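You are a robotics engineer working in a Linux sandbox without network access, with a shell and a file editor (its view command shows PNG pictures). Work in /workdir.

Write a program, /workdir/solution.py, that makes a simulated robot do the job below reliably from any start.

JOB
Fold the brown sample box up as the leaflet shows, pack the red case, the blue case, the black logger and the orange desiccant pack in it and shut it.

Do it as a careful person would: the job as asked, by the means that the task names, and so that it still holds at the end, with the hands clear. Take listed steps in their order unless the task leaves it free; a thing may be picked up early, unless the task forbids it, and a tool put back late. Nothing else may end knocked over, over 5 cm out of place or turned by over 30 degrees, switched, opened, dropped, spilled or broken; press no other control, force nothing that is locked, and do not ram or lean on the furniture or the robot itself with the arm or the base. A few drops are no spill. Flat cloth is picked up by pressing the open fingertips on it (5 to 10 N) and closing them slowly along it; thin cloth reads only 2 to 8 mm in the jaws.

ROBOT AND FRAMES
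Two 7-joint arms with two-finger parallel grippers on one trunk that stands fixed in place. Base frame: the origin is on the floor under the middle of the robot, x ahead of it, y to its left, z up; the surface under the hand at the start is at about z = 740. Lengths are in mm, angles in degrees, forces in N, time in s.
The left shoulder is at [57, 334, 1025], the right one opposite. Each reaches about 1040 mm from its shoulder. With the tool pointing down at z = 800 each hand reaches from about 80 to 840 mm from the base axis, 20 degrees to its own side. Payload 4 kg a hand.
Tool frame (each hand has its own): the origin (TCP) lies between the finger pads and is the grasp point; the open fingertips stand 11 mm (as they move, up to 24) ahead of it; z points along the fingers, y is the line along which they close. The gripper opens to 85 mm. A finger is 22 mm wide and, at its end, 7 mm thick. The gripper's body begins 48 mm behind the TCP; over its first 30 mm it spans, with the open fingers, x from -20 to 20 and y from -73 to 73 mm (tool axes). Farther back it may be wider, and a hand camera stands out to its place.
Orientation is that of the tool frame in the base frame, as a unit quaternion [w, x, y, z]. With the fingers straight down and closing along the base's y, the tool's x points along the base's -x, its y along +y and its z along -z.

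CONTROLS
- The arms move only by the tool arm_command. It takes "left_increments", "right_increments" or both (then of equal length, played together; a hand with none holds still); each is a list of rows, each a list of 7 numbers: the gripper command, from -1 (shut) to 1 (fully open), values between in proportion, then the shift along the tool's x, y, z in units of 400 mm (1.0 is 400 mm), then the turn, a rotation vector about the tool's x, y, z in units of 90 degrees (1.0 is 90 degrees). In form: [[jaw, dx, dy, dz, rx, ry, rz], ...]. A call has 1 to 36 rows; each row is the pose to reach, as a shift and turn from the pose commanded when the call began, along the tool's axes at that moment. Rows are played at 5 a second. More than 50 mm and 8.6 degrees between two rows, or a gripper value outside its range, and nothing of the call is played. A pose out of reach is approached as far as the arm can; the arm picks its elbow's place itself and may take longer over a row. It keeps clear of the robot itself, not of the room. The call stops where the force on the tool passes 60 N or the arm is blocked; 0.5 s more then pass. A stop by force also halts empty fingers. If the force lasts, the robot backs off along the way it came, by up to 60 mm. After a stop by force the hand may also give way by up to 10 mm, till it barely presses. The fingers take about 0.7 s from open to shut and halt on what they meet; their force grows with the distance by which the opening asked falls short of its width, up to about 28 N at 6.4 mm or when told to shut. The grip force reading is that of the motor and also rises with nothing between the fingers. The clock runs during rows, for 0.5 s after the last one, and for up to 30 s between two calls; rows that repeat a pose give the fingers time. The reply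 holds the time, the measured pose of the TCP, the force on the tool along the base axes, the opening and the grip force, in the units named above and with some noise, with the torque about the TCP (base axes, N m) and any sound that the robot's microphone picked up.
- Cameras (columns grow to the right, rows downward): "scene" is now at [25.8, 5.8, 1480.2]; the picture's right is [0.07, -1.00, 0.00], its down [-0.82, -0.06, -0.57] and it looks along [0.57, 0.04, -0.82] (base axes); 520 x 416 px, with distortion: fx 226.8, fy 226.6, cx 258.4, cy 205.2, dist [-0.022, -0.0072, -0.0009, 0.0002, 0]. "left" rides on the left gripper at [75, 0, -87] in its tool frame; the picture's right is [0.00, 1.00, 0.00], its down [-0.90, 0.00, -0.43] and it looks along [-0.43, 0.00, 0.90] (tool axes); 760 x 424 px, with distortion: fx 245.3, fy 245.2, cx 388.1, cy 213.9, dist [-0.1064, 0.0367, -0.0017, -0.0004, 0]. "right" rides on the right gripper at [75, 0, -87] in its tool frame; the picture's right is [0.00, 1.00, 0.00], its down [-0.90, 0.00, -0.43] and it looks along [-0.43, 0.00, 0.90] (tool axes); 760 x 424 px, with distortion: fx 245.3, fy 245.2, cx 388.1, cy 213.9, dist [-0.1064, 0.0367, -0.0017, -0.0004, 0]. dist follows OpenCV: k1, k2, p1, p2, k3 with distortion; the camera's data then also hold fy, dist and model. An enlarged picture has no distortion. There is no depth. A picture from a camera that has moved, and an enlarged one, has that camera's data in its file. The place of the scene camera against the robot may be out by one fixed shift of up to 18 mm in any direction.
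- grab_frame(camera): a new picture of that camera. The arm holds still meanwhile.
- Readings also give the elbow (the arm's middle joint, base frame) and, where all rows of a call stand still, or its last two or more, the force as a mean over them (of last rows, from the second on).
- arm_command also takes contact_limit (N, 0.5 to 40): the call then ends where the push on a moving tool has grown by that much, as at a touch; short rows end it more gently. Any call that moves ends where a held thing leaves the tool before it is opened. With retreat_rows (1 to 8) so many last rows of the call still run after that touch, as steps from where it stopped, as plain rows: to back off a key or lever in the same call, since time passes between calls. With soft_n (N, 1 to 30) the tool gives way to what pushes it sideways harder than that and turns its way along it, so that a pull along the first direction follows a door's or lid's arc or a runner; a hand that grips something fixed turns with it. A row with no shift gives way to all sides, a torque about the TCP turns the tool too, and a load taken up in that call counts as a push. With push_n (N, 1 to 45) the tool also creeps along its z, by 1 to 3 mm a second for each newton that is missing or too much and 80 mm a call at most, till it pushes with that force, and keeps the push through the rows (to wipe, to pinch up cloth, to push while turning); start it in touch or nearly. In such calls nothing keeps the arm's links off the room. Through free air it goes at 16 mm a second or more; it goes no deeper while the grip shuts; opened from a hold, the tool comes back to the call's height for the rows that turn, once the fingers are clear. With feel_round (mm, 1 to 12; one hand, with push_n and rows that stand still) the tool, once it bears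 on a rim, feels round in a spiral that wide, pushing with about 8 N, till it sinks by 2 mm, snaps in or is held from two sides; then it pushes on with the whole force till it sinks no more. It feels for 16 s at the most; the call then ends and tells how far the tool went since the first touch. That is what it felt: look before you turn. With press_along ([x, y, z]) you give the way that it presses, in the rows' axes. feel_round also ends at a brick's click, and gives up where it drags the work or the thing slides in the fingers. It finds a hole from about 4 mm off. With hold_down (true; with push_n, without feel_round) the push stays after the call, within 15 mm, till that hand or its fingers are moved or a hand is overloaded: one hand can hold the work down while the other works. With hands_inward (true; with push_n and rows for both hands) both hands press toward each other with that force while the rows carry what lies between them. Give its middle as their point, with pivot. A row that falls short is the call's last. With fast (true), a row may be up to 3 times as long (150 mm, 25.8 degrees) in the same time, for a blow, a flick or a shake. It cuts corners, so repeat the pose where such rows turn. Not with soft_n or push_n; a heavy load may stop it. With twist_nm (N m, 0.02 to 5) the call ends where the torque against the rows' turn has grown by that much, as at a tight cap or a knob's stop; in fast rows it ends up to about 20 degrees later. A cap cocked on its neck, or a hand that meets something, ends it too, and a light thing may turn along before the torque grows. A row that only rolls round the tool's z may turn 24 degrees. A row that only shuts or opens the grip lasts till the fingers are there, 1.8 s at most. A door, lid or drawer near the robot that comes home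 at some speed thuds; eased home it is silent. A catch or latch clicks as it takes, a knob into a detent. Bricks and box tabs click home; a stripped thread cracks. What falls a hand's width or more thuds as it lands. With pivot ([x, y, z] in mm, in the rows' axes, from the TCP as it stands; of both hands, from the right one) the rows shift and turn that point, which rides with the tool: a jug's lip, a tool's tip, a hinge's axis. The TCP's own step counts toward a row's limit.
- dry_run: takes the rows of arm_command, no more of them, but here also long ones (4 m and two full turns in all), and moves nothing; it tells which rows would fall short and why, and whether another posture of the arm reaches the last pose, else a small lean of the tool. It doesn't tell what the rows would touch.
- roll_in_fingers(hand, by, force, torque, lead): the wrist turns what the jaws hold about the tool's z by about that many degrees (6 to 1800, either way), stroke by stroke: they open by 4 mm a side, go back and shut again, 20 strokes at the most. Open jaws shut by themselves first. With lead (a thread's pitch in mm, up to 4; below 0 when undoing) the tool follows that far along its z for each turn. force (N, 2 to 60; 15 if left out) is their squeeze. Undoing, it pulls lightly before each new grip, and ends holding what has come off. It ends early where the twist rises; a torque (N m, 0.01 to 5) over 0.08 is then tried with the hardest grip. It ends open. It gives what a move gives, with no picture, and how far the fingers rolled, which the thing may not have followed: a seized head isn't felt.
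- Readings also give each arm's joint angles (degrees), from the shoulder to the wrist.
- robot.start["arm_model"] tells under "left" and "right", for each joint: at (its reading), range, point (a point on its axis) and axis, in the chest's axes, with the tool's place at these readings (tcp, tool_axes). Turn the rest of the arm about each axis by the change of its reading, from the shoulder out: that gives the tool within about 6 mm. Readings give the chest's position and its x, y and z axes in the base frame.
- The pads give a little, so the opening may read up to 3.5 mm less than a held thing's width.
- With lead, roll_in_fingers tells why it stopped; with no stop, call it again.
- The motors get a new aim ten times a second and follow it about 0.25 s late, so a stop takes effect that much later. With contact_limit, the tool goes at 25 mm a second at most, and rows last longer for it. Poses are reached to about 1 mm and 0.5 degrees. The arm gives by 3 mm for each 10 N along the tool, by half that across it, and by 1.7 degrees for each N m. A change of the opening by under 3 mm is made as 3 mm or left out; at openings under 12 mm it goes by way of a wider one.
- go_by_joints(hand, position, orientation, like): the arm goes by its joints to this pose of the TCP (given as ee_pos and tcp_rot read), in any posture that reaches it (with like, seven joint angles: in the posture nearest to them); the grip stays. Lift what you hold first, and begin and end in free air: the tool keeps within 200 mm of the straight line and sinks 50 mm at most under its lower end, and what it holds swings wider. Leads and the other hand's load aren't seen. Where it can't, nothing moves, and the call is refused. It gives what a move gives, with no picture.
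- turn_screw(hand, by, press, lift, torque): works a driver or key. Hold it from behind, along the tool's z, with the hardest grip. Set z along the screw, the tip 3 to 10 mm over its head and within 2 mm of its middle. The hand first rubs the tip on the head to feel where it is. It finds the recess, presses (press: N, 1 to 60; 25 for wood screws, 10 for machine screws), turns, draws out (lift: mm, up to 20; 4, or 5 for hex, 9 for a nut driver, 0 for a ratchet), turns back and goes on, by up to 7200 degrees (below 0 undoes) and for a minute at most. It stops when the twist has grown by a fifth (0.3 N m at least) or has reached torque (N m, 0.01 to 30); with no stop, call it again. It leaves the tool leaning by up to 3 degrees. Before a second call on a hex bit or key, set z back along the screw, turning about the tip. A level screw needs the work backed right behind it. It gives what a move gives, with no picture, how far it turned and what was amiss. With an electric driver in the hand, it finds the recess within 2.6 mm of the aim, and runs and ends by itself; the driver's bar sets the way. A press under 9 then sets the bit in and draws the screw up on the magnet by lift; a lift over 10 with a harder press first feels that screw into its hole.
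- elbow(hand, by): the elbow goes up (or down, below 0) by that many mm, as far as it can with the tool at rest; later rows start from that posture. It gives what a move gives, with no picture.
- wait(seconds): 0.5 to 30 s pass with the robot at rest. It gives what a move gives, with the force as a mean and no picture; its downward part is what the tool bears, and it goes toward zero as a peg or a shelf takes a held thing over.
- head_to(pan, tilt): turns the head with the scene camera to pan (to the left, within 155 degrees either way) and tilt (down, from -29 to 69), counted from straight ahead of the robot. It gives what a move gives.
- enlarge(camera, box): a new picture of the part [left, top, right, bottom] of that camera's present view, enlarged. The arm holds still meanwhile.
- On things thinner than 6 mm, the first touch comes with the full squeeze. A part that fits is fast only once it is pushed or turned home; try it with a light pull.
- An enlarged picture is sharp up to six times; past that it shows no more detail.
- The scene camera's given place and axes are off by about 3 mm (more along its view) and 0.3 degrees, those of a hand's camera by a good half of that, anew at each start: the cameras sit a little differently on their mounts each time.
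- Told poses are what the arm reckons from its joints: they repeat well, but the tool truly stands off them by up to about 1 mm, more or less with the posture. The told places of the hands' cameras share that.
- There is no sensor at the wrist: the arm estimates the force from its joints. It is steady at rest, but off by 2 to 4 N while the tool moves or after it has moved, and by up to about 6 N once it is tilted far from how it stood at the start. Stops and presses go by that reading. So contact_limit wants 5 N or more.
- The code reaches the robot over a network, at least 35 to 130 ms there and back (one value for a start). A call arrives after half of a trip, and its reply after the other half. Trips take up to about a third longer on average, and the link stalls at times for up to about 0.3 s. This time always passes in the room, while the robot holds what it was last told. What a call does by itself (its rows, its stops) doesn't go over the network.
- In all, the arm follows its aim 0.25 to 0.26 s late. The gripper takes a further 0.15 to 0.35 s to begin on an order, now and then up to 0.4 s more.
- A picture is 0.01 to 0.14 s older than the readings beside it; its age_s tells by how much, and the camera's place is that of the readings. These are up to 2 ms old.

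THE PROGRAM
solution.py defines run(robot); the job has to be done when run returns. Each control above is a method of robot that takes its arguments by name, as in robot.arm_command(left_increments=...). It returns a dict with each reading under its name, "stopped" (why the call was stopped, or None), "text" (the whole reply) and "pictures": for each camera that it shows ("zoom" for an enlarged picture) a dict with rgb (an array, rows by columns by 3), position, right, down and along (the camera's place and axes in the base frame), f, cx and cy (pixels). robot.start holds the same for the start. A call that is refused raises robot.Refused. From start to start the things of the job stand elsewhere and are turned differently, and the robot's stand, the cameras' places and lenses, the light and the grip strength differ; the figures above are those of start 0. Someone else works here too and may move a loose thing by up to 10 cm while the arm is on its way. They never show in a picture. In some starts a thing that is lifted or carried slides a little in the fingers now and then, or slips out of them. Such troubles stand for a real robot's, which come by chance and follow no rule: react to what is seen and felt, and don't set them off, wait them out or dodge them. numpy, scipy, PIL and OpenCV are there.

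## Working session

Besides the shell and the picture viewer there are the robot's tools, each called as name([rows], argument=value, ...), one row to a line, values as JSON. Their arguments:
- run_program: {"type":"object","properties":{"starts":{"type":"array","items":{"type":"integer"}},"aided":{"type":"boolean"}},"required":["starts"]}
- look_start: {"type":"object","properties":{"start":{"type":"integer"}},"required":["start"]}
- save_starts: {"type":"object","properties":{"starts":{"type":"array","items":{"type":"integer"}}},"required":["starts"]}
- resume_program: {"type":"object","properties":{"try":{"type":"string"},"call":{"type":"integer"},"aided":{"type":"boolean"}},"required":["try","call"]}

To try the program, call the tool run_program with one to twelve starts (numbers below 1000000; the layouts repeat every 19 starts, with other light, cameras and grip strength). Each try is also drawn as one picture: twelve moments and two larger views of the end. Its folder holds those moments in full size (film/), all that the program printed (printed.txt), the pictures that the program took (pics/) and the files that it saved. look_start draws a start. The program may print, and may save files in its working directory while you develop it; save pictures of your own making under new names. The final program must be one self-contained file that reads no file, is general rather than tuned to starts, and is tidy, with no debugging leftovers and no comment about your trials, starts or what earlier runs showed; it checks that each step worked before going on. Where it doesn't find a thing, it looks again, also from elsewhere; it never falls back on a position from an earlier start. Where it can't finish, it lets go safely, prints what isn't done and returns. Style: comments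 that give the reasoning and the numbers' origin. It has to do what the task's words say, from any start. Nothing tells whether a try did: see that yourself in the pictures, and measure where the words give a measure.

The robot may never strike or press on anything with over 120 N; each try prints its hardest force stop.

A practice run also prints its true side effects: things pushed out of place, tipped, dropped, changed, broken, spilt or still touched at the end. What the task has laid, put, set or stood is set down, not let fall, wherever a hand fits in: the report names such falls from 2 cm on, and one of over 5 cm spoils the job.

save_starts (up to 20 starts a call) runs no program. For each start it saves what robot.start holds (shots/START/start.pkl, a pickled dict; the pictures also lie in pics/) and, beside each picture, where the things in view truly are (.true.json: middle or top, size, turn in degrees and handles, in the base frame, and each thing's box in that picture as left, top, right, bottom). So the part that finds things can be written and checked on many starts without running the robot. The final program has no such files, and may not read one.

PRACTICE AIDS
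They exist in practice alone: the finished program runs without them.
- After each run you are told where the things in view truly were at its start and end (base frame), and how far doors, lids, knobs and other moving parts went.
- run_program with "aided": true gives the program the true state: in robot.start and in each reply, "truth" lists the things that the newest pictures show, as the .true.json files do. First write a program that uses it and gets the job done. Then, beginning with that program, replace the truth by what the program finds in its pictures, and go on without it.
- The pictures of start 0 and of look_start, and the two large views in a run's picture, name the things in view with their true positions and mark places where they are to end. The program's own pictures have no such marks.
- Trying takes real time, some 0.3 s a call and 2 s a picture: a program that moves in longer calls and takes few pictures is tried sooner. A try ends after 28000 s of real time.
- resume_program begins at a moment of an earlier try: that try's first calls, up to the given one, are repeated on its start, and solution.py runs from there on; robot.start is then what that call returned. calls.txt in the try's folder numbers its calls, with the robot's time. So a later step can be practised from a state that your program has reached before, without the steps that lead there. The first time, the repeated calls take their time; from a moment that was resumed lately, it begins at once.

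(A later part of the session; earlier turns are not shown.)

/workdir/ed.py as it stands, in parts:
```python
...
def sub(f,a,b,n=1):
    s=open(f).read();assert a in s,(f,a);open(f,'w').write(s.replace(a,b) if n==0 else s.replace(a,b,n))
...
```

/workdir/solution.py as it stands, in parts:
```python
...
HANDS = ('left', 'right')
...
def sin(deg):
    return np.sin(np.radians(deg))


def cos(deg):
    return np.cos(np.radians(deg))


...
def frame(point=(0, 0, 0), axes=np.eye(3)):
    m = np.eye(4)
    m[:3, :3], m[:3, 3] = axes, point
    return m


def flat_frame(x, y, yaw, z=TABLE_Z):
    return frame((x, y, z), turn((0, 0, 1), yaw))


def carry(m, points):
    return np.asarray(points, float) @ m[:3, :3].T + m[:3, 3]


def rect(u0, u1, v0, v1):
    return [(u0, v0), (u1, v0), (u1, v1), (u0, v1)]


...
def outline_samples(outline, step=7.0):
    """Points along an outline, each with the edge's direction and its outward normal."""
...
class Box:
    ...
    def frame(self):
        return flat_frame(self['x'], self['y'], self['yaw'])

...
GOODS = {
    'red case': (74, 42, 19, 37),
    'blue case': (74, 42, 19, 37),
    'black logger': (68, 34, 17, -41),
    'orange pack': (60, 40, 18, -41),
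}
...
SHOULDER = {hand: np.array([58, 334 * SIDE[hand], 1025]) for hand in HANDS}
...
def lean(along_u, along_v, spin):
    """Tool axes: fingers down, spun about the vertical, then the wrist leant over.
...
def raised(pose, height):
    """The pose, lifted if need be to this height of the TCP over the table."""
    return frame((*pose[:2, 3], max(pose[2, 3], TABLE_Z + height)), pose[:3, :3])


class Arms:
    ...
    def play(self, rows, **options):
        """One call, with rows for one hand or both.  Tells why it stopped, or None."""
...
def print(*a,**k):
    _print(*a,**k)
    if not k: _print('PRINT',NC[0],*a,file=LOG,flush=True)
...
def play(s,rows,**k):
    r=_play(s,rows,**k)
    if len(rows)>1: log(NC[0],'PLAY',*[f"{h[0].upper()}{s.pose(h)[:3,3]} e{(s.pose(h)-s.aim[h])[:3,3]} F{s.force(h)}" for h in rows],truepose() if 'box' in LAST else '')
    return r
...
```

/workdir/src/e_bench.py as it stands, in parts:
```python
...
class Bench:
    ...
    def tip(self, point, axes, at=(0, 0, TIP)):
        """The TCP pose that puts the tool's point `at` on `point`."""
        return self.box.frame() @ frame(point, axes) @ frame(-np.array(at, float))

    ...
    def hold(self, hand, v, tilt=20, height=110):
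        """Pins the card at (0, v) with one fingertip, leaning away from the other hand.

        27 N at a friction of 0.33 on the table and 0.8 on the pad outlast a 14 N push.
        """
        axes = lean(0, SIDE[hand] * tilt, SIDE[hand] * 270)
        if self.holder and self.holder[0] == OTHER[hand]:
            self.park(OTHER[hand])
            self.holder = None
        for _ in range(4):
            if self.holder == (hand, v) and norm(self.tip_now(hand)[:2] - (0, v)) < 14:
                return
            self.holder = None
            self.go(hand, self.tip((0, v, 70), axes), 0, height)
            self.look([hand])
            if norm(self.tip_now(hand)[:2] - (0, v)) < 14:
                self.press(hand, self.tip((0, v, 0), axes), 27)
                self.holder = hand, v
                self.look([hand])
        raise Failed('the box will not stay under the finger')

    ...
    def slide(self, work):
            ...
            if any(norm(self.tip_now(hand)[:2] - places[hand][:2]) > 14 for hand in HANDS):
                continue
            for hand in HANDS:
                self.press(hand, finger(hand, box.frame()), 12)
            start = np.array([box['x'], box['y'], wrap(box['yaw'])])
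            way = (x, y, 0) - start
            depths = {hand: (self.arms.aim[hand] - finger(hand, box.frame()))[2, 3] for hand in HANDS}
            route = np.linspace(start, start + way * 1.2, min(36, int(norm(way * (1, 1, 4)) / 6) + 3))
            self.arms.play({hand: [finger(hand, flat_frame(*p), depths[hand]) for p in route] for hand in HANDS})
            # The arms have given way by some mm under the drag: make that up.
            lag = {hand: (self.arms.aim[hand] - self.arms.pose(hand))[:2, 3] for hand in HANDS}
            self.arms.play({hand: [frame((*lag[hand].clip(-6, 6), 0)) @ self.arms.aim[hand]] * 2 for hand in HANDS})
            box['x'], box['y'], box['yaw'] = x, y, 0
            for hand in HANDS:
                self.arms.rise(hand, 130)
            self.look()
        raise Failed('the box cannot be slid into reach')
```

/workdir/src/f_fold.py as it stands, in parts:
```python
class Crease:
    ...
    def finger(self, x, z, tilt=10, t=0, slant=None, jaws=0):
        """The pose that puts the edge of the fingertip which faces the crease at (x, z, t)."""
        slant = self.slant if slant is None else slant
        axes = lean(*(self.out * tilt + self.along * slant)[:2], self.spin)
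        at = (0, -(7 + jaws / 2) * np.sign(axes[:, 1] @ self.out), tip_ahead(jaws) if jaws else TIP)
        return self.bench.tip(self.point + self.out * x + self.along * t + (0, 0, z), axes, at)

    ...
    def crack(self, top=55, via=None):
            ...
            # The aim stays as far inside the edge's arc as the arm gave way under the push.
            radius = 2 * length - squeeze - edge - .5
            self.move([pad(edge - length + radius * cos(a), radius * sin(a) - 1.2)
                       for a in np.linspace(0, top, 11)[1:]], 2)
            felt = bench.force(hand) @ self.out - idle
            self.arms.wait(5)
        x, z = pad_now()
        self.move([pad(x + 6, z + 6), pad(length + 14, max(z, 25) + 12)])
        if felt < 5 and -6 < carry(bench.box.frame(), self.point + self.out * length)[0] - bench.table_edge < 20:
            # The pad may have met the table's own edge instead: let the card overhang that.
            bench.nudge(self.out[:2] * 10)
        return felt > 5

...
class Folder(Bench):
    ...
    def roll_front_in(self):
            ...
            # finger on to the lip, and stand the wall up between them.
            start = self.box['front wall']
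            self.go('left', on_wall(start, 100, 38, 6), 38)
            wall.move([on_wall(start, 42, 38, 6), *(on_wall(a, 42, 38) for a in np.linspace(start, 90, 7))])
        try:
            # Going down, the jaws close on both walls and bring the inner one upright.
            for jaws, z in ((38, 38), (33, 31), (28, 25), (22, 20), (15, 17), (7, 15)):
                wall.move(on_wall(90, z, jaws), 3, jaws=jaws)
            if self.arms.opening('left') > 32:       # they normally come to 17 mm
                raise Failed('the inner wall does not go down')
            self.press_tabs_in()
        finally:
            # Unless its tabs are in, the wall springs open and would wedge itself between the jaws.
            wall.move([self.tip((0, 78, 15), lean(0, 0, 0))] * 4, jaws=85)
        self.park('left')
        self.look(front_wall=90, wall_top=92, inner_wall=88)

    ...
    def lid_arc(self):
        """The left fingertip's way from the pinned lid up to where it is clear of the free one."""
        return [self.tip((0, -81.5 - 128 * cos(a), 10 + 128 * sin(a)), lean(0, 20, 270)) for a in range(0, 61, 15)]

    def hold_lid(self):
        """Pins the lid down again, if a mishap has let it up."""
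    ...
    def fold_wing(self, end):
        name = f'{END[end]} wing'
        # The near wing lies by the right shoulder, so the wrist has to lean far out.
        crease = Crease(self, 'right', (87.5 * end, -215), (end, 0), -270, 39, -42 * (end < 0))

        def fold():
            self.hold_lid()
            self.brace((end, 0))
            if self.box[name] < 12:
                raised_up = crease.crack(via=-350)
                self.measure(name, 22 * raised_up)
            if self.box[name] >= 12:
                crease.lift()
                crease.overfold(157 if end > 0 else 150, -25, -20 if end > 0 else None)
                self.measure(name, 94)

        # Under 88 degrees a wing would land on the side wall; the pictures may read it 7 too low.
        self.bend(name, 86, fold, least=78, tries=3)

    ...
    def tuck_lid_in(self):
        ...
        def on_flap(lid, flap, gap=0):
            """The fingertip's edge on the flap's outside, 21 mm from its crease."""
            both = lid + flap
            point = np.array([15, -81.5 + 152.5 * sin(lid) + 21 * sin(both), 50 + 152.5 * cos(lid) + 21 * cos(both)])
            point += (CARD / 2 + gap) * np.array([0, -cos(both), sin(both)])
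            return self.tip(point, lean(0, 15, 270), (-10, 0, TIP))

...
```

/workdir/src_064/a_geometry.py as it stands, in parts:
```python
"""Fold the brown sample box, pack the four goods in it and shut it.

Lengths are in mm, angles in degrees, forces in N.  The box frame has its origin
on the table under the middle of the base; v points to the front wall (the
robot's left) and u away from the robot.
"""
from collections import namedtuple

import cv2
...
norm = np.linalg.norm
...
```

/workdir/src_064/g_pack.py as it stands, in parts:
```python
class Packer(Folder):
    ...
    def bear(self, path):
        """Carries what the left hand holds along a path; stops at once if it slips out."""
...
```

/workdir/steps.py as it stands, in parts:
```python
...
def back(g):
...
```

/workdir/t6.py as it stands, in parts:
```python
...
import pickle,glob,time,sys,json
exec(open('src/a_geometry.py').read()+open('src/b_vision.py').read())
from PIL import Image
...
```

```bash
cd /workdir && cat src/c_goods.py src/g_pack.py src/h_run.py; awk 'length>118{print FILENAME": "FNR": "length}' src/[a-h]_*.py
```

```text
# ---------------------------------------------------------------- the goods
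# Length, width, height, and the u of the column that each gets in the box.  With the two rows,
# that leaves 16 mm for a finger between them, and 11 mm or more for the lid's wings and flap.
GOODS = {
    'red case': (74, 42, 19, 37),
    'blue case': (74, 42, 19, 37),
    'black logger': (68, 34, 17, -41),
    'orange pack': (60, 40, 18, -41),
}
ROWS = (-31, 27)
BOARD_Z = TABLE_Z + 6
Thing = namedtuple('Thing', 'x y yaw width height')       # width and height as it lies


def has_colour(name, rim, label):
    """Tells the goods apart by the (red, yellow) log ratios of their rims and labels."""
    red, yellow = rim
    if name == 'red case':
        return (red > .45) & (yellow < .12)
    if name == 'orange pack':
        return (red > .35) & (yellow > .2)
    if name == 'blue case':
        return (red < .1) & (yellow < -.28)
    return (np.hypot(red - .17, yellow + .1) < .17) & (np.hypot(label[0] - .16, label[1]) < .11)


def find_label(view, name, middle, span, cell, yaws, floor):
    """The best (contrast, x, y, yaw) of a thing's label within `span` mm of `middle`.

    Every one of the goods has a pale label 7 mm in from its ends and 5.7 mm in from its
    sides.  The picture is laid flat at the height of that label, turned to each yaw, and
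    the step in lightness is measured across all four borders.
    """
    length, width, height, _ = GOODS[name]
    half = length / 2 - 7, width / 2 - 5.7
    steps = np.arange(-round((span + length / 2) / cell), round((span + length / 2) / cell) + 1) * cell
    plane = np.stack(np.meshgrid(steps, steps, [0], indexing='ij'), -1)[:, :, 0]
    near = np.hypot(plane[..., 0], plane[..., 1]) <= span
    best = (0, 0, 0, 0)
    for yaw in yaws:
        points = carry(flat_frame(*middle, yaw, floor + height), plane)
        pixels = view.project(points)[0]
        images = view.sample(np.dstack([view.light, view.red, view.yellow]), pixels)
        rims, labels = [], []
        for axis in (0, 1):
            size = [2 * round(1 / cell) + 1] * 2
            size[axis] = 2 * round(.8 * half[1 - axis] / cell) + 1
            band = cv2.blur(images, tuple(size))
            for sign in (-1, 1):
                rims.append(np.roll(band, sign * round((half[axis] + 2) / cell), axis))
                labels.append(np.roll(band, sign * round((half[axis] - 2) / cell), axis))
        contrast = np.array(labels)[..., 0] - np.array(rims)[..., 0]
        colours = (np.moveaxis(np.mean(bands, 0)[..., 1:], 2, 0) for bands in (rims, labels))
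        score = np.prod(contrast.clip(0), 0) ** .25 * near * has_colour(name, *colours)
        at = np.unravel_index(np.argmax(score), score.shape)
        best = max(best, (score[at], *points[at][:2], yaw))
    return best


def find_thing(view, name, middle, span, floor):
    """One of the goods, if it lies label up within `span` mm of `middle`; else None."""
    length, width, height, _ = GOODS[name]
    score, x, y, yaw = find_label(view, name, middle, span, 2, range(0, 180, 10), floor)
    if score < .2:
        return None
    score, x, y, yaw = find_label(view, name, (x, y), 5, .5, yaw + np.arange(-8, 9), floor)

    def lightness(inset):
        ring = outline_samples(rect(inset - length / 2, length / 2 - inset, inset - width / 2, width / 2 - inset), 2)
        points = carry(flat_frame(x, y, yaw, floor + height), ring[None, :, :3] * (1, 1, 0))
        return view.sample(view.light, view.project(points)[0])

    # A label is paler than its rim all the way round; parts of the grippers are so only in places.
    if score > .3 and np.percentile(lightness(9), 20) > np.percentile(lightness(3), 80) + .15:
        return Thing(x, y, yaw, width, height)
    return None


def find_fallen(view, name, middle, span, floor):
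    """The same for a thing that may lie label down or on its side, by a blot of its colour.

    Its footprint is the part of the floor that the blot covers both at the floor's height and at
    the height of its top; that takes off the sides which the camera sees as well.
    """
    length, width, height, _ = GOODS[name]
    mask = has_colour(name, (view.red, view.yellow), (.16, 0))
    if name == 'orange pack':
        mask &= view.warmth > 1.1           # card in deep shade reaches 0.95
    if name == 'black logger':
        mask &= view.rgb[..., 1] < .6 * np.median(view.rgb[view.table, 1])      # the board is grey too
    steps = np.arange(-span - 40., span + 41)
    plane = np.stack(np.meshgrid(middle[0] + steps, middle[1] + steps, [floor]), -1)[:, :, 0]
    pixels = {z: view.project(plane + (0, 0, z))[0] for z in (0, height, width)}
    least, best = 14, None
    for blot in cv2.findContours(np.uint8(mask), cv2.RETR_EXTERNAL, cv2.CHAIN_APPROX_SIMPLE)[0]:
        if cv2.contourArea(blot) < 150:
            continue
        blot = cv2.fillConvexPoly(np.zeros(view.shape, np.uint8), cv2.convexHull(blot), 1)
        for across, up in ((width, height), (height, width)):
            foot = plane[view.sample(blot, pixels[0]) * view.sample(blot, pixels[up]) > .5]
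            if len(foot) > length * across / 2:
                (x, y), sides, angle = cv2.minAreaRect(np.float32(foot[:, :2]))
                miss = abs(max(sides) - length) + abs(min(sides) - across)
                if miss < least:
                    least, best = miss, Thing(x, y, angle + 90 * (sides[1] > sides[0]), across, up)
    return best


class Packer(Folder):
    """Packing, with the left hand: the goods lie on its side."""

    # Middles of the patches of table in which a thing is looked for.
    PATCHES = [(x, y) for y in (160, -140, -440) for x in (430, 710)]

    def __init__(self, robot):
        super().__init__(robot)
        self.seen = {}              # name: Thing, where each of the goods was last known to be
        self.slots = {}             # name: (u, v) of its place in the box
        self.carried = None         # (name, size between the jaws)

    def in_box_frame(self, name, points=(0, 0, 0)):
        """(u, v) of points given in a thing's own frame, whose x runs along its length."""
        return carry(inv(self.box.frame()) @ flat_frame(*self.seen[name][:3]), points)[..., :2]

    def floor_at(self, x, y):
        u, v, _ = carry(inv(self.box.frame()), (x, y, 0))
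        if abs(u) < 92 and abs(v) < 82:
            return TABLE_Z + CARD
        return BOARD_Z if self.room_at(x, y) == 0 else TABLE_Z

    def locate(self, name, near):
        """Searches the table, from `near` outward: with the scene camera, then with the left hand's."""
        patches = [near] + sorted(self.PATCHES, key=lambda p: norm(np.subtract(p, near)))
        self.arms.rise('left', 150)
        self.go('left', frame(CLEAR['left'], lean(0, 0, 180)))
        for middle in patches:
            found = find_thing(self.zoom([(*middle, BOARD_Z)], 215), name, middle, 205, self.floor_at(*middle))
            if found:
                return found
        for middle in patches[:5]:
            self.hover(*middle, 90, 310)        # over the leaflet, which is 270 mm high
            search = self.view('left'), name, middle, 205, self.floor_at(*middle)
            found = find_thing(*search) or find_fallen(*search)
            if found:
                return found
        raise Failed(f'the {name} is not to be seen')

    def sight(self, name):
        """Finds a thing afresh, with the left hand's camera right over it."""
        for _ in range(5):
            x, y, yaw, width, _ = self.seen[name]
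            self.hover(x, y, yaw, jaws=width + 14)
            search = self.view('left'), name, (x, y), 130, self.floor_at(x, y)
            near = find_thing(*search) or find_fallen(*search)
            self.seen[name] = near or self.locate(name, (x, y))
            if near and np.hypot(near.x - x, near.y - y) < 25:
                return
        raise Failed(f'the {name} cannot be made out')

    def spin_for(self, x, y, yaw, camera=60):
        """The spin that closes the jaws across `yaw`, with the camera about so many degrees left of
        the arm's line: there it is clear of the leaflet, and joint 7 is clear of its ends."""
        dx, dy = (x, y) - SHOULDER['left'][:2]
        middle = min(215, 180 + camera + np.degrees(np.arctan2(dy, dx)))
        return middle + wrap(yaw - middle, 180)

    def corner(self, pose):
        """Where the left hand turns on its way to a pose, so as to pass in front of the leaflet."""
        right, left = sorted((self.arms.aim['left'], pose), key=lambda m: m[1, 3])
        x, y, z = left[:3, 3]
        return frame((min(x, right[0, 3]) if y > right[1, 3] + 70 else x, y, max(z, right[2, 3])), left[:3, :3])

    def hover(self, x, y, yaw, height=150, jaws=None):
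        """The left hand goes over a place, or as near to it as it reaches at that height."""
        away = np.array([x, y]) - SHOULDER['left'][:2]
        limit = np.sqrt(695 ** 2 - (height + 25) ** 2)
        x, y = SHOULDER['left'][:2] + away * np.clip(norm(away), 260, limit) / norm(away)
        pose = frame((x, y, TABLE_Z + height), lean(0, 0, self.spin_for(x, y, yaw)))
        self.arms.rise('left', height)
        self.go('left', raised(self.corner(pose), height), jaws)
        self.go('left', pose)

    def take(self, name, axes, size):
        """Grips a thing across its side of this size, with the fingertips 3 mm over the board."""
        x, y = self.seen[name][:2]
        jaws = min(85, size + (10 if self.floor_at(x, y) == TABLE_Z + CARD else 14))
        z = max(self.floor_at(x, y) + 3, TABLE_Z + 7) + 11 * abs(axes[2, 0])
        pose = frame((x, y, z), axes) @ frame((0, 0, -tip_ahead(size)))
        above = frame((0, 0, self.seen[name].height + 11)) @ pose
        self.go('left', above, jaws, 85)
        if self.arms.move('left', pose, 4, contact_limit=8):
            self.arms.move('left', above)
            raise Failed(f'the fingers landed on something by the {name}')
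        # 12 mm short gives the full squeeze; shut on nothing, the tips would swing down on the board.
        self.arms.grip('left', size - 12)
        if abs(self.arms.opening('left') - size + 1) > 5:
            self.arms.grip('left', jaws)
            raise Failed(f'the jaws missed the {name}')
        self.carried = name, size

    def follow(self, name):
        """A thing that the left hand has moved is next looked for under that hand."""
        x, y = self.arms.pose('left')[:2, 3]
        self.seen[name] = self.seen[name]._replace(x=x, y=y)

    def bear(self, path):
        """Carries what the left hand holds along a path; stops at once if it slips out."""
        name, size = self.carried
        for pose in path:
            rows = self.arms.rows('left', swing('left', self.arms.aim['left'], pose), 25)
            stopped = self.arms.play({'left': rows})
            self.follow(name)
            if 'left the tool' in str(stopped) or self.arms.opening('left') < size - 7:
                self.carried = None
                raise Failed(f'the {name} slipped out of the fingers')
            if stopped:
                raise Failed(f'the hand with the {name} was stopped: {stopped}')

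    def lower(self, depth):
        """Goes down until the carried thing meets something; tells the fingertips' height then."""
        self.arms.move('left', frame((0, 0, -depth)) @ self.arms.aim['left'], 2, contact_limit=5)
        return carry(self.arms.pose('left'), (0, 0, tip_ahead(self.carried[1])))[2]

    def release(self):
        self.arms.grip('left', min(85, self.carried[1] + 8))
        self.carried = None
        self.arms.rise('left', 90)

    def bring_near(self, name, excess):
        """A thing out of the upright hand's reach is first moved along the table with a leaning one."""
        x, y, yaw, width, _ = self.seen[name]
        away = np.array([x, y]) - SHOULDER['left'][:2]
        # The wrist can lean only about the jaws' line, so they take the sides that face across the arm.
        ways = [np.array([cos(a), sin(a)]) for a in (yaw, yaw + 90)]
        k = int(abs(ways[1] @ away) > abs(ways[0] @ away))
        way = -ways[k] * excess * norm(away) / (ways[k] @ away)
        tilt = np.clip(np.degrees(np.arcsin(min(1, norm(way) / WRIST))), 12, 35)
        axes = lean(*way / norm(way) * tilt, self.spin_for(x, y, yaw + 90 * k, camera=0))
        self.take(name, axes, GOODS[name][0] if k else width)
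        lifted = frame((0, 0, 14)) @ self.arms.aim['left']
        self.bear([lifted, frame((*way, 0)) @ lifted])
        self.lower(26)
        self.release()

    def drag(self, name, way):
        """Slides a thing by (u, v) under one fingertip, where the walls leave the jaws no room."""
        start = self.in_box_frame(name) + 4 * way / norm(way)
        self.go('left', self.tip((*start, 62), lean(0, 0, 270)), 0, 90)
        if self.arms.move('left', self.tip((*start, 8), lean(0, 0, 270)), 2, contact_limit=6):
            pressed = frame((0, 0, -4)) @ self.arms.aim['left']        # about 10 N
            self.arms.move('left', [pressed, frame(self.box.frame()[:3, :2] @ way) @ pressed], 3)
            self.follow(name)
        self.arms.rise('left', 90)

    def put_in(self, name):
        thing, (u, v) = self.seen[name], self.slots[name]
        self.take(name, lean(0, 0, self.spin_for(*thing[:3])), thing.width)
        # Fingertips 68 mm up carry a thing just over the 52 mm walls.
        at, axes = (0, 0, tip_ahead(thing.width)), lean(0, 0, 180)
        self.bear([raised(self.arms.aim['left'], 68 + at[2])])
        self.look([])
        self.bear([self.corner(self.tip((u, v, 68), axes, at)), self.tip((u, v, 68), axes, at)])
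        # If it has slid in the fingers, it may come down on its neighbour: try farther from that.
        for shift in (0, 4, 8):
            self.bear([raised(self.arms.aim['left'], 32 + at[2]), self.tip((u + np.sign(u) * shift, v, 32), axes, at)])
            if self.lower(34) < TABLE_Z + CARD + 15:
                return self.release()
        raise Failed(f'the {name} does not go down into its place')

    def corners(self, name):
        length, width = GOODS[name][0], self.seen[name].width
        return self.in_box_frame(name, [(*c, 0) for c in rect(-length / 2, length / 2, -width / 2, width / 2)])

    def is_inside(self, name):
        """Whether it lies in the box, clear of where the wings and the flap come down."""
        u, v = self.corners(name).T
        return np.abs(u).max() < 80 and v.min() > -68 and v.max() < 62

    def is_packed(self, name):
        """Looks whether it lies in its own place, so that it leaves room for the others."""
        self.sight(name)
        off = np.abs(self.corners(name) - self.slots[name])
        return self.is_inside(name) and (off < (GOODS[name][0] / 2 + 6, 27)).all()

    def pack(self, name):
        """The next move that brings a thing toward its place, wherever it has come to lie."""
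        middle, tray = self.in_box_frame(name), np.array([92, 82])
        fingers = self.in_box_frame(name, [(0, side * (self.seen[name].width / 2 + 12), 0) for side in (-1, 1)])
        reach = norm(self.seen[name][:2] - SHOULDER['left'][:2])
        outside = middle - middle.clip(-tray, tray)
        if not outside.any() and norm(self.slots[name] - middle) > 12:
            self.drag(name, self.slots[name] - middle)
        elif outside.any() and (np.abs(fingers) < tray + 20).all(1).any():
            self.drag(name, outside * 35 / norm(outside))
        elif outside.any() and not 255 < reach < 700:
            self.bring_near(name, reach - np.clip(reach, 290, 680))
        else:
            self.put_in(name)

    def let_go(self):
        if self.carried:
            self.lower(80)
            self.release()
        super().let_go()

    def pack_all(self):
        near = self.PATCHES[0]
        for name in GOODS:
            self.seen[name] = self.locate(name, near)
            near = self.seen[name][:2]
        # Nearest first and back row first, so that none is carried over another.  But one that is
        # too near for the arm waits until there is room to move it out.
        order = sorted(GOODS, key=lambda n: (norm(self.seen[n][:2] - SHOULDER['left'][:2]) < 265, self.seen[n].x))
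        for name in order:
            column = GOODS[name][3]
            self.slots[name] = np.array([column, ROWS[any(u == column for u, _ in self.slots.values())]])
        for name in order * 2:          # the second round finds any that a later one has pushed aside
            self.until(f'packing the {name}', lambda: self.is_packed(name), lambda: self.pack(name),
                       tries=9, will_do=lambda: self.is_inside(name))


def steps(job):
    """The job in the leaflet's order: each step's name, method and arguments."""
    return [
        ('find the blank', job.survey),
        ('slide the blank into reach', job.slide, FIRST_WORK),
        ('fold the near side up', job.fold_side, -1),
        ('make room for the far side', job.slide, TRAY_WORK),
        ('fold the far side up', job.fold_side, 1),
        ('fold the far back ear in', job.fold_ear, 1, -1),
        ('fold the near back ear in', job.fold_ear, -1, -1),
        ('fold the far front ear in', job.fold_ear, 1, 1),
        ('fold the near front ear in', job.fold_ear, -1, 1),
        ('raise the front wall', job.raise_front),
        ('roll the inner wall in and lock it', job.lock_front),
        ('slide the tray into reach', job.slide, LID_WORK),
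        ('raise the back wall', job.raise_back),
        ("fold the lid's flap", job.fold_flap),
        ("fold the lid's far wing", job.fold_wing, 1),
        ("fold the lid's near wing", job.fold_wing, -1),
        ('let the lid up', job.release_lid),
        ('pack the goods', job.pack_all),
        ('shut the lid', job.shut),
    ]


def attempt(job, name, method, *arguments):
    """Does one step, a second time if need be; tells whether it is done."""
    for again in (False, True):
        try:
            if again:
                job.recover()
            method(*arguments)
            return True
        except Failed as trouble:
            print(f'Could not {name}: {trouble}.')
    return False


def run(robot):
    job = Packer(robot)
    todo = steps(job)
    while todo and attempt(job, *todo[0]):
        todo.pop(0)
    if not todo:
        print('The box is folded, packed and shut.')
        return
    try:
        job.let_go()
    except Failed as trouble:
        print(f'Could not lift the hands clear: {trouble}.')
    print('Not done: ' + '; '.join(name for name, *_ in todo) + '.')
src/g_pack.py: 157: 119
```

```bash
cd /workdir && cat ed.py && cat > /tmp/e1.py <<'EOF'
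import sys; sys.path.insert(0,'/workdir')
from ed import *
sub('f_fold.py', "> 32:       # they normally come to 17 mm", "> 32:       # the two walls stand only 10 mm apart")
sub('f_fold.py', "# Under 88 degrees a wing would land on the side wall; the pictures may read it 7 too low.",
 "# Under 88 degrees a wing would land on the side wall; so short a panel is read to about 7.")
sub('e_bench.py', "27 N at a friction of 0.33 on the table and 0.8 on the pad outlast a 14 N push.",
 "Under 27 N, the friction of table and pad together outlasts the other hand's 14 N push.")
sub('f_fold.py', """        if felt < 5 and -6 < carry(bench.box.frame(), self.point + self.out * length)[0] - bench.table_edge < 20:
""", """        inset = carry(bench.box.frame(), self.point + self.out * length)[0] - bench.table_edge
        if felt < 5 and -6 < inset < 20:
""")
sub('g_pack.py', """            self.bear([raised(self.arms.aim['left'], 32 + at[2]), self.tip((u + np.sign(u) * shift, v, 32), axes, at)])
""", """            over = self.tip((u + np.sign(u) * shift, v, 32), axes, at)
            self.bear([raised(self.arms.aim['left'], 32 + at[2]), over])
""")
sub('f_fold.py', """            point = np.array([15, -81.5 + 152.5 * sin(lid) + 21 * sin(both), 50 + 152.5 * cos(lid) + 21 * cos(both)])
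""", """            point = np.array([15, -81.5 + 152.5 * sin(lid) + 21 * sin(both),
                              50 + 152.5 * cos(lid) + 21 * cos(both)])
""")
sub('c_goods.py', """        ring = outline_samples(rect(inset - length / 2, length / 2 - inset, inset - width / 2, width / 2 - inset), 2)
""", """        a, b = length / 2 - inset, width / 2 - inset
        ring = outline_samples(rect(-a, a, -b, b), 2)
""")
sub('e_bench.py', """            self.arms.play({hand: [finger(hand, flat_frame(*p), depths[hand]) for p in route] for hand in HANDS})
""", """            self.arms.play({hand: [finger(hand, flat_frame(*p), depths[hand]) for p in route]
                            for hand in HANDS})
""")
sub('e_bench.py', """            self.arms.play({hand: [frame((*lag[hand].clip(-6, 6), 0)) @ self.arms.aim[hand]] * 2 for hand in HANDS})
""", """            self.arms.play({hand: [frame((*lag[hand].clip(-6, 6), 0)) @ self.arms.aim[hand]] * 2
                            for hand in HANDS})
""")
sub('f_fold.py', """        return [self.tip((0, -81.5 - 128 * cos(a), 10 + 128 * sin(a)), lean(0, 20, 270)) for a in range(0, 61, 15)]
""", """        return [self.tip((0, -81.5 - 128 * cos(a), 10 + 128 * sin(a)), lean(0, 20, 270))
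                for a in range(0, 61, 15)]
""")
EOF
python3 /tmp/e1.py && cd /workdir && cat src/[a-h]_*.py > solution.py && python3 -m py_compile solution.py && wc solution.py && (python3 -m pyflakes solution.py 2>&1 | head); awk 'length>112{print FNR": "length}' solution.py; grep -n -B3 -A1 '^class Crease\|^class Packer\|^# -----\|^def attempt' solution.py | head -90
```

```text
import os
os.chdir('/workdir/src')
def sub(f,a,b,n=1):
    s=open(f).read();assert a in s,(f,a);open(f,'w').write(s.replace(a,b) if n==0 else s.replace(a,b,n))
def between(f,a,b,new):
    s=open(f).read();i=s.index(a);j=s.index(b,i) if b else len(s);open(f,'w').write(s[:i]+new+s[j:])
 1662 10462 80696 solution.py
python3.13: No module named pyflakes
1603: 114
57-    return [(u0, v0), (u1, v0), (u1, v1), (u0, v1)]
58-
59-
60:# ---------------------------------------------------------------- the blank
61-# Measured from rectified close-ups of the flat blank.  Each panel is
--
153-    return name is not None and (name == crease or hangs_on(PANELS[name][0], crease))
154-
155-
156:# ---------------------------------------------------------------- pictures
157-class Camera:
--
369-    return fitted and misfit(views[0], box) < .08
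370-
371-
372:# ---------------------------------------------------------------- the goods
373-# Length, width, height, and the u of the column that each gets in the box.  With the two rows,
--
478-    return best
479-
480-
481:# ---------------------------------------------------------------- the arms
482-SHOULDER = {hand: np.array([58, 334 * SIDE[hand], 1025]) for hand in HANDS}
--
645-        self.aim[hand] = self.pose(hand)
646-
647-
648:# ---------------------------------------------------------------- work at the table
649-# With their hands here, the arms hide nothing of the work from the scene camera.
--
944-        raise Failed('the box cannot be slid into reach')
945-
946-
947:class Crease:
948-    """One hand working at one crease of the box.
--
1395-        self.look(back_wall=88, lid=92, flap=85)
1396-        if not self.is_shut():
1397-            self.look(back_wall=50, lid=40, flap=58)        # where it springs back to
1398:class Packer(Folder):
1399-    """Packing, with the left hand: the goods lie on its side."""
--
1634-    ]
1635-
1636-
1637:def attempt(job, name, method, *arguments):
1638-    """Does one step, a second time if need be; tells whether it is done."""
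```

```bash
cd /workdir && printf '\n\n' >> src/f_fold.py && cat > /tmp/e2.py <<'EOF'
import sys; sys.path.insert(0,'/workdir')
from ed import *
sub('a_geometry.py', '''"""Fold the brown sample box, pack the four goods in it and shut it.

''', '''"""Fold the brown sample box, pack the four goods in it and shut it.

A jointed model of the blank is fitted to the pictures before and after each
action.  That tells where the box stands and how far each crease is folded, so
an action is repeated until it is seen to have worked.  One hand pins the card
down while the other folds; each crease is overbent, as card springs back.

''')
sub('g_pack.py', """        order = sorted(GOODS, key=lambda n: (norm(self.seen[n][:2] - SHOULDER['left'][:2]) < 265, self.seen[n].x))
""", """        too_near = {name: norm(thing[:2] - SHOULDER['left'][:2]) < 265 for name, thing in self.seen.items()}
        order = sorted(GOODS, key=lambda name: (too_near[name], self.seen[name].x))
""")
EOF
python3 /tmp/e2.py && cd /workdir && cat src/[a-h]_*.py > solution.py && python3 -m py_compile solution.py && cp solution.py final_071.py && sed -n 1400,1408p solution.py && python3 - <<'EOF'
import ast,re,collections
s=open('/workdir/solution.py').read()
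t=ast.parse(s)
names=[n.name for n in ast.walk(t) if isinstance(n,(ast.FunctionDef,ast.ClassDef))]
for n in names:
    if len(re.findall(r'\b'+n+r'\b',s))<2: print('unused',n)
for n in t.body:
    if isinstance(n,ast.Assign):
        for x in n.targets:
            if isinstance(x,ast.Name) and len(re.findall(r'\b'+x.id+r'\b',s))<2: print('unused',x.id)
print(re.findall(r'truth|open\(|save|imwrite',s))
EOF
```

```text
        self.look(back_wall=88, lid=92, flap=85)
        if not self.is_shut():
            self.look(back_wall=50, lid=40, flap=58)        # where it springs back to


class Packer(Folder):
    """Packing, with the left hand: the goods lie on its side."""

    # Middles of the patches of table in which a thing is looked for.
unused __getitem__
unused __setitem__
[]
```

run_program(starts=[955,958,959,966,956,965,967,950,951,952,953,954], aided=false)

```text
start 955: the program ran to its end; ended at 938 s after 534 calls; force stops 0; side effects: none; picture: runs/071_start955/film.png
truly, at the start (base frame, mm): brown sample box middle [533.0, -80.0, 741.0], turned 157.0 degrees; red case middle [508.0, 194.0, 755.0], turned -79.0 degrees; brown sample box inside top [532.0, -82.0, 743.0], turned 157.0 degrees; blue case middle [579.0, 205.0, 755.0], turned -86.0 degrees; black logger middle [650.0, 215.0, 754.0], turned -80.0 degrees; orange desiccant pack middle [721.0, 226.0, 755.0], turned -84.0 degrees; brown sample box back wall middle [491.0, -177.0, 741.0], turned to -0.0 degrees (shut 90.0, open 0.0); brown sample box left back ear middle [597.0, -222.0, 741.0], turned to 0.0 degrees (shut 90.0, open 0.0); brown sample box lid middle [452.0, -270.0, 741.0], turned to -0.0 degrees (shut 90.0, open 0.0); brown sample box left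 lid wing middle [547.0, -314.0, 741.0], turned to 0.0 degrees (shut 90.0, open 0.0); brown sample box right back ear middle [385.0, -131.0, 741.0], turned to 0.0 degrees (shut 90.0, open 0.0); brown sample box left side middle [639.0, -126.0, 741.0], turned to 0.0 degrees (shut 90.0, open 0.0); brown sample box right lid wing middle [353.0, -231.0, 741.0], turned to 0.0 degrees (shut 90.0, open 0.0); brown sample box right side middle [426.0, -35.0, 741.0], turned to 0.0 degrees (shut 90.0, open 0.0); brown sample box lid flap middle [414.0, -358.0, 741.0], turned to 0.0 degrees (shut 90.0, open 0.0); brown sample box front wall middle [574.0, 17.0, 741.0], turned to -0.0 degrees (shut 90.0, open 0.0)
truly, at the end (base frame, mm): brown sample box middle [476.0, -95.0, 741.0], turned -180.0 degrees; brown sample box wall top middle [475.0, -16.0, 789.0], turned to 92.4 degrees (shut 90.0, open 0.0); brown sample box back wall middle [476.0, -178.0, 766.0], turned to 87.4 degrees (shut 90.0, open 0.0); brown sample box front wall middle [475.0, -13.0, 766.0], turned to 89.4 degrees (shut 90.0, open 0.0); brown sample box inner wall middle [475.0, -20.0, 766.0], turned to 86.8 degrees (shut 90.0, open 0.0); brown sample box right back ear middle [411.0, -174.0, 766.0], turned to 89.4 degrees (shut 90.0, open 0.0); brown sample box lid flap middle [475.0, -25.0, 768.0], turned to 86.3 degrees (shut 90.0, open 0.0); brown sample box right front ear middle [413.0, -17.0, 766.0], turned to 89.6 degrees (shut 90.0, open 0.0); goods board middle [615.0, 210.0, 743.0], turned -82.0 degrees; brown sample box lid middle [476.0, -102.0, 789.0], turned to 93.3 degrees (shut 90.0, open 0.0); brown sample box left lid wing middle [560.0, -99.0, 770.0], turned to 97.0 degrees (shut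 90.0, open 0.0); brown sample box right lid wing middle [391.0, -100.0, 770.0], turned to 96.7 degrees (shut 90.0, open 0.0); brown sample box left side middle [567.0, -94.0, 766.0], turned to 89.5 degrees (shut 90.0, open 0.0); brown sample box right side middle [384.0, -96.0, 766.0], turned to 89.5 degrees (shut 90.0, open 0.0); manifold y valve middle [682.0, 479.0, 785.0], turned 90.0 degrees; leaflet middle [845.0, -112.0, 873.0], turned -80.0 degrees
truly, parts that move: brown sample box back wall turns from 90 (shut) to 0 (open) degrees: -0 at the start, -2.3 to 90.5 on the way, 87.4 at the end; brown sample box left back ear turns from 90 (shut) to 0 (open) degrees: 0 at the start, -24.1 to 145.9 on the way, 89.4 at the end; brown sample box lid turns from 90 (shut) to 0 (open) degrees: -0 at the start, -0.2 to 93.3 on the way, 93.3 at the end; brown sample box left lid wing turns from 90 (shut) to 0 (open) degrees: 0 at the start, 0 to 163.8 on the way, 97 at the end; brown sample box right back ear turns from 90 (shut) to 0 (open) degrees: 0 at the start, -59.6 to 141.1 on the way, 89.4 at the end; brown sample box left side turns from 90 (shut) to 0 (open) degrees: 0 at the start, 0 to 144.8 on the way, 89.5 at the end; brown sample box right lid wing turns from 90 (shut) to 0 (open) degrees: 0 at the start, 0 to 163.1 on the way, 96.7 at the end; brown sample box right side turns from 90 (shut) to 0 (open) degrees: 0 at the start, 0 to 155 on the way, 89.5 at the end
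The box is folded, packed and shut.

start 958: the program ran to its end; ended at 946 s after 521 calls; force stops 0; side effects: none; picture: runs/071_start958/film.png
truly, at the start (base frame, mm): brown sample box middle [491.0, -186.0, 741.0], turned -177.0 degrees; red case middle [558.0, 140.0, 755.0], turned -67.0 degrees; brown sample box inside top [491.0, -188.0, 743.0], turned -177.0 degrees; blue case middle [626.0, 164.0, 755.0], turned -74.0 degrees; black logger middle [693.0, 189.0, 754.0], turned -68.0 degrees; orange desiccant pack middle [761.0, 213.0, 755.0], turned -72.0 degrees; brown sample box left side middle [606.0, -180.0, 741.0], turned to 0.0 degrees (shut 90.0, open 0.0); brown sample box front wall middle [485.0, -80.0, 741.0], turned to -0.0 degrees (shut 90.0, open 0.0); brown sample box back wall middle [497.0, -292.0, 741.0], turned to -0.0 degrees (shut 90.0, open 0.0); brown sample box wall top middle [483.0, -53.0, 741.0], turned to -0.0 degrees (shut 90.0, open 0.0); brown sample box right side middle [375.0, -193.0, 741.0], turned to 0.0 degrees (shut 90.0, open 0.0); brown sample box left front ear middle [600.0, -72.0, 741.0], turned to -0.0 degrees (shut 90.0, open 0.0); brown sample box left back ear middle [612.0, -285.0, 741.0], turned to 0.0 degrees (shut 90.0, open 0.0); brown sample box inner wall middle [482.0, -26.0, 741.0], turned to -0.0 degrees (shut 90.0, open 0.0); brown sample box right front ear middle [369.0, -85.0, 741.0], turned to -0.0 degrees (shut 90.0, open 0.0); brown sample box right back ear middle [381.0, -298.0, 741.0], turned to 0.0 degrees (shut 90.0, open 0.0)
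truly, at the end (base frame, mm): brown sample box middle [421.0, -142.0, 741.0], turned -180.0 degrees; brown sample box wall top middle [421.0, -64.0, 789.0], turned to 92.7 degrees (shut 90.0, open 0.0); brown sample box back wall middle [421.0, -225.0, 766.0], turned to 87.4 degrees (shut 90.0, open 0.0); brown sample box front wall middle [421.0, -60.0, 766.0], turned to 89.4 degrees (shut 90.0, open 0.0); brown sample box inner wall middle [421.0, -68.0, 766.0], turned to 86.5 degrees (shut 90.0, open 0.0); brown sample box lid flap middle [421.0, -72.0, 768.0], turned to 86.3 degrees (shut 90.0, open 0.0); brown sample box right front ear middle [358.0, -64.0, 766.0], turned to 89.6 degrees (shut 90.0, open 0.0); brown sample box lid middle [421.0, -149.0, 788.0], turned to 93.3 degrees (shut 90.0, open 0.0); brown sample box left lid wing middle [507.0, -146.0, 770.0], turned to 94.3 degrees (shut 90.0, open 0.0); brown sample box right lid wing middle [335.0, -147.0, 770.0], turned to 94.3 degrees (shut 90.0, open 0.0); brown sample box left side middle [513.0, -142.0, 766.0], turned to 89.5 degrees (shut 90.0, open 0.0); brown sample box right side middle [329.0, -142.0, 766.0], turned to 89.6 degrees (shut 90.0, open 0.0); goods board middle [660.0, 177.0, 743.0], turned -70.0 degrees; manifold y valve middle [632.0, 429.0, 785.0], turned 90.0 degrees; leaflet middle [791.0, -184.0, 873.0], turned -78.0 degrees
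truly, parts that move: brown sample box left side turns from 90 (shut) to 0 (open) degrees: 0 at the start, 0 to 146.7 on the way, 89.5 at the end; brown sample box front wall turns from 90 (shut) to 0 (open) degrees: -0 at the start, -0.2 to 90.7 on the way, 89.4 at the end; brown sample box back wall turns from 90 (shut) to 0 (open) degrees: -0 at the start, -2.3 to 90.5 on the way, 87.4 at the end; brown sample box wall top turns from 90 (shut) to 0 (open) degrees: -0 at the start, -3.2 to 95.1 on the way, 92.7 at the end; brown sample box right side turns from 90 (shut) to 0 (open) degrees: 0 at the start, 0 to 152.8 on the way, 89.6 at the end; brown sample box left front ear turns from 90 (shut) to 0 (open) degrees: -0 at the start, -27.9 to 145 on the way, 89.6 at the end; brown sample box left back ear turns from 90 (shut) to 0 (open) degrees: 0 at the start, -27.9 to 147 on the way, 89.4 at the end; brown sample box inner wall turns from 90 (shut) to 0 (open) degrees: -0 at the start, -0 to 126 on the way, 86.5 at the end
packing the blue case: the blue case slipped out of the fingers
The box is folded, packed and shut.

start 959: the program ran to its end; ended at 970 s after 543 calls; force stops 0; side effects: none; picture: runs/071_start959/film.png
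truly, at the start (base frame, mm): brown sample box middle [458.0, -215.0, 741.0], turned 169.0 degrees; red case middle [601.0, 157.0, 755.0], turned -106.0 degrees; brown sample box inside top [458.0, -217.0, 743.0], turned 169.0 degrees; blue case middle [669.0, 133.0, 755.0], turned -113.0 degrees; black logger middle [737.0, 109.0, 754.0], turned -107.0 degrees; orange desiccant pack middle [805.0, 85.0, 755.0], turned -111.0 degrees; brown sample box left side middle [572.0, -237.0, 741.0], turned to 0.0 degrees (shut 90.0, open 0.0); brown sample box front wall middle [478.0, -111.0, 741.0], turned to -0.0 degrees (shut 90.0, open 0.0); brown sample box back wall middle [439.0, -319.0, 741.0], turned to -0.0 degrees (shut 90.0, open 0.0); brown sample box left front ear middle [592.0, -131.0, 741.0], turned to -0.0 degrees (shut 90.0, open 0.0); brown sample box wall top middle [483.0, -84.0, 741.0], turned to -0.0 degrees (shut 90.0, open 0.0); brown sample box left back ear middle [552.0, -340.0, 741.0], turned to 0.0 degrees (shut 90.0, open 0.0); brown sample box right side middle [345.0, -194.0, 741.0], turned to 0.0 degrees (shut 90.0, open 0.0); brown sample box inner wall middle [488.0, -58.0, 741.0], turned to 0.0 degrees (shut 90.0, open 0.0); manifold y valve middle [632.0, 379.0, 785.0], turned 90.0 degrees; brown sample box right front ear middle [365.0, -88.0, 741.0], turned to -0.0 degrees (shut 90.0, open 0.0)
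truly, at the end (base frame, mm): brown sample box middle [410.0, -144.0, 741.0], turned -179.0 degrees; brown sample box wall top middle [409.0, -66.0, 789.0], turned to 92.5 degrees (shut 90.0, open 0.0); brown sample box back wall middle [411.0, -227.0, 766.0], turned to 87.4 degrees (shut 90.0, open 0.0); brown sample box front wall middle [409.0, -62.0, 766.0], turned to 89.4 degrees (shut 90.0, open 0.0); brown sample box lid flap middle [409.0, -74.0, 770.0], turned to 87.0 degrees (shut 90.0, open 0.0); brown sample box inner wall middle [409.0, -69.0, 766.0], turned to 86.7 degrees (shut 90.0, open 0.0); brown sample box right front ear middle [346.0, -66.0, 766.0], turned to 89.6 degrees (shut 90.0, open 0.0); brown sample box lid middle [410.0, -151.0, 790.0], turned to 92.5 degrees (shut 90.0, open 0.0); brown sample box left lid wing middle [495.0, -147.0, 771.0], turned to 93.9 degrees (shut 90.0, open 0.0); brown sample box right lid wing middle [324.0, -149.0, 771.0], turned to 93.9 degrees (shut 90.0, open 0.0); brown sample box left side middle [501.0, -143.0, 766.0], turned to 89.5 degrees (shut 90.0, open 0.0); brown sample box right side middle [318.0, -145.0, 766.0], turned to 89.6 degrees (shut 90.0, open 0.0); goods board middle [703.0, 121.0, 743.0], turned -109.0 degrees; manifold y valve middle [632.0, 379.0, 785.0], turned 90.0 degrees; leaflet middle [779.0, -219.0, 873.0], turned -82.0 degrees; manifold y valve middle [632.0, 451.0, 785.0], turned 90.0 degrees
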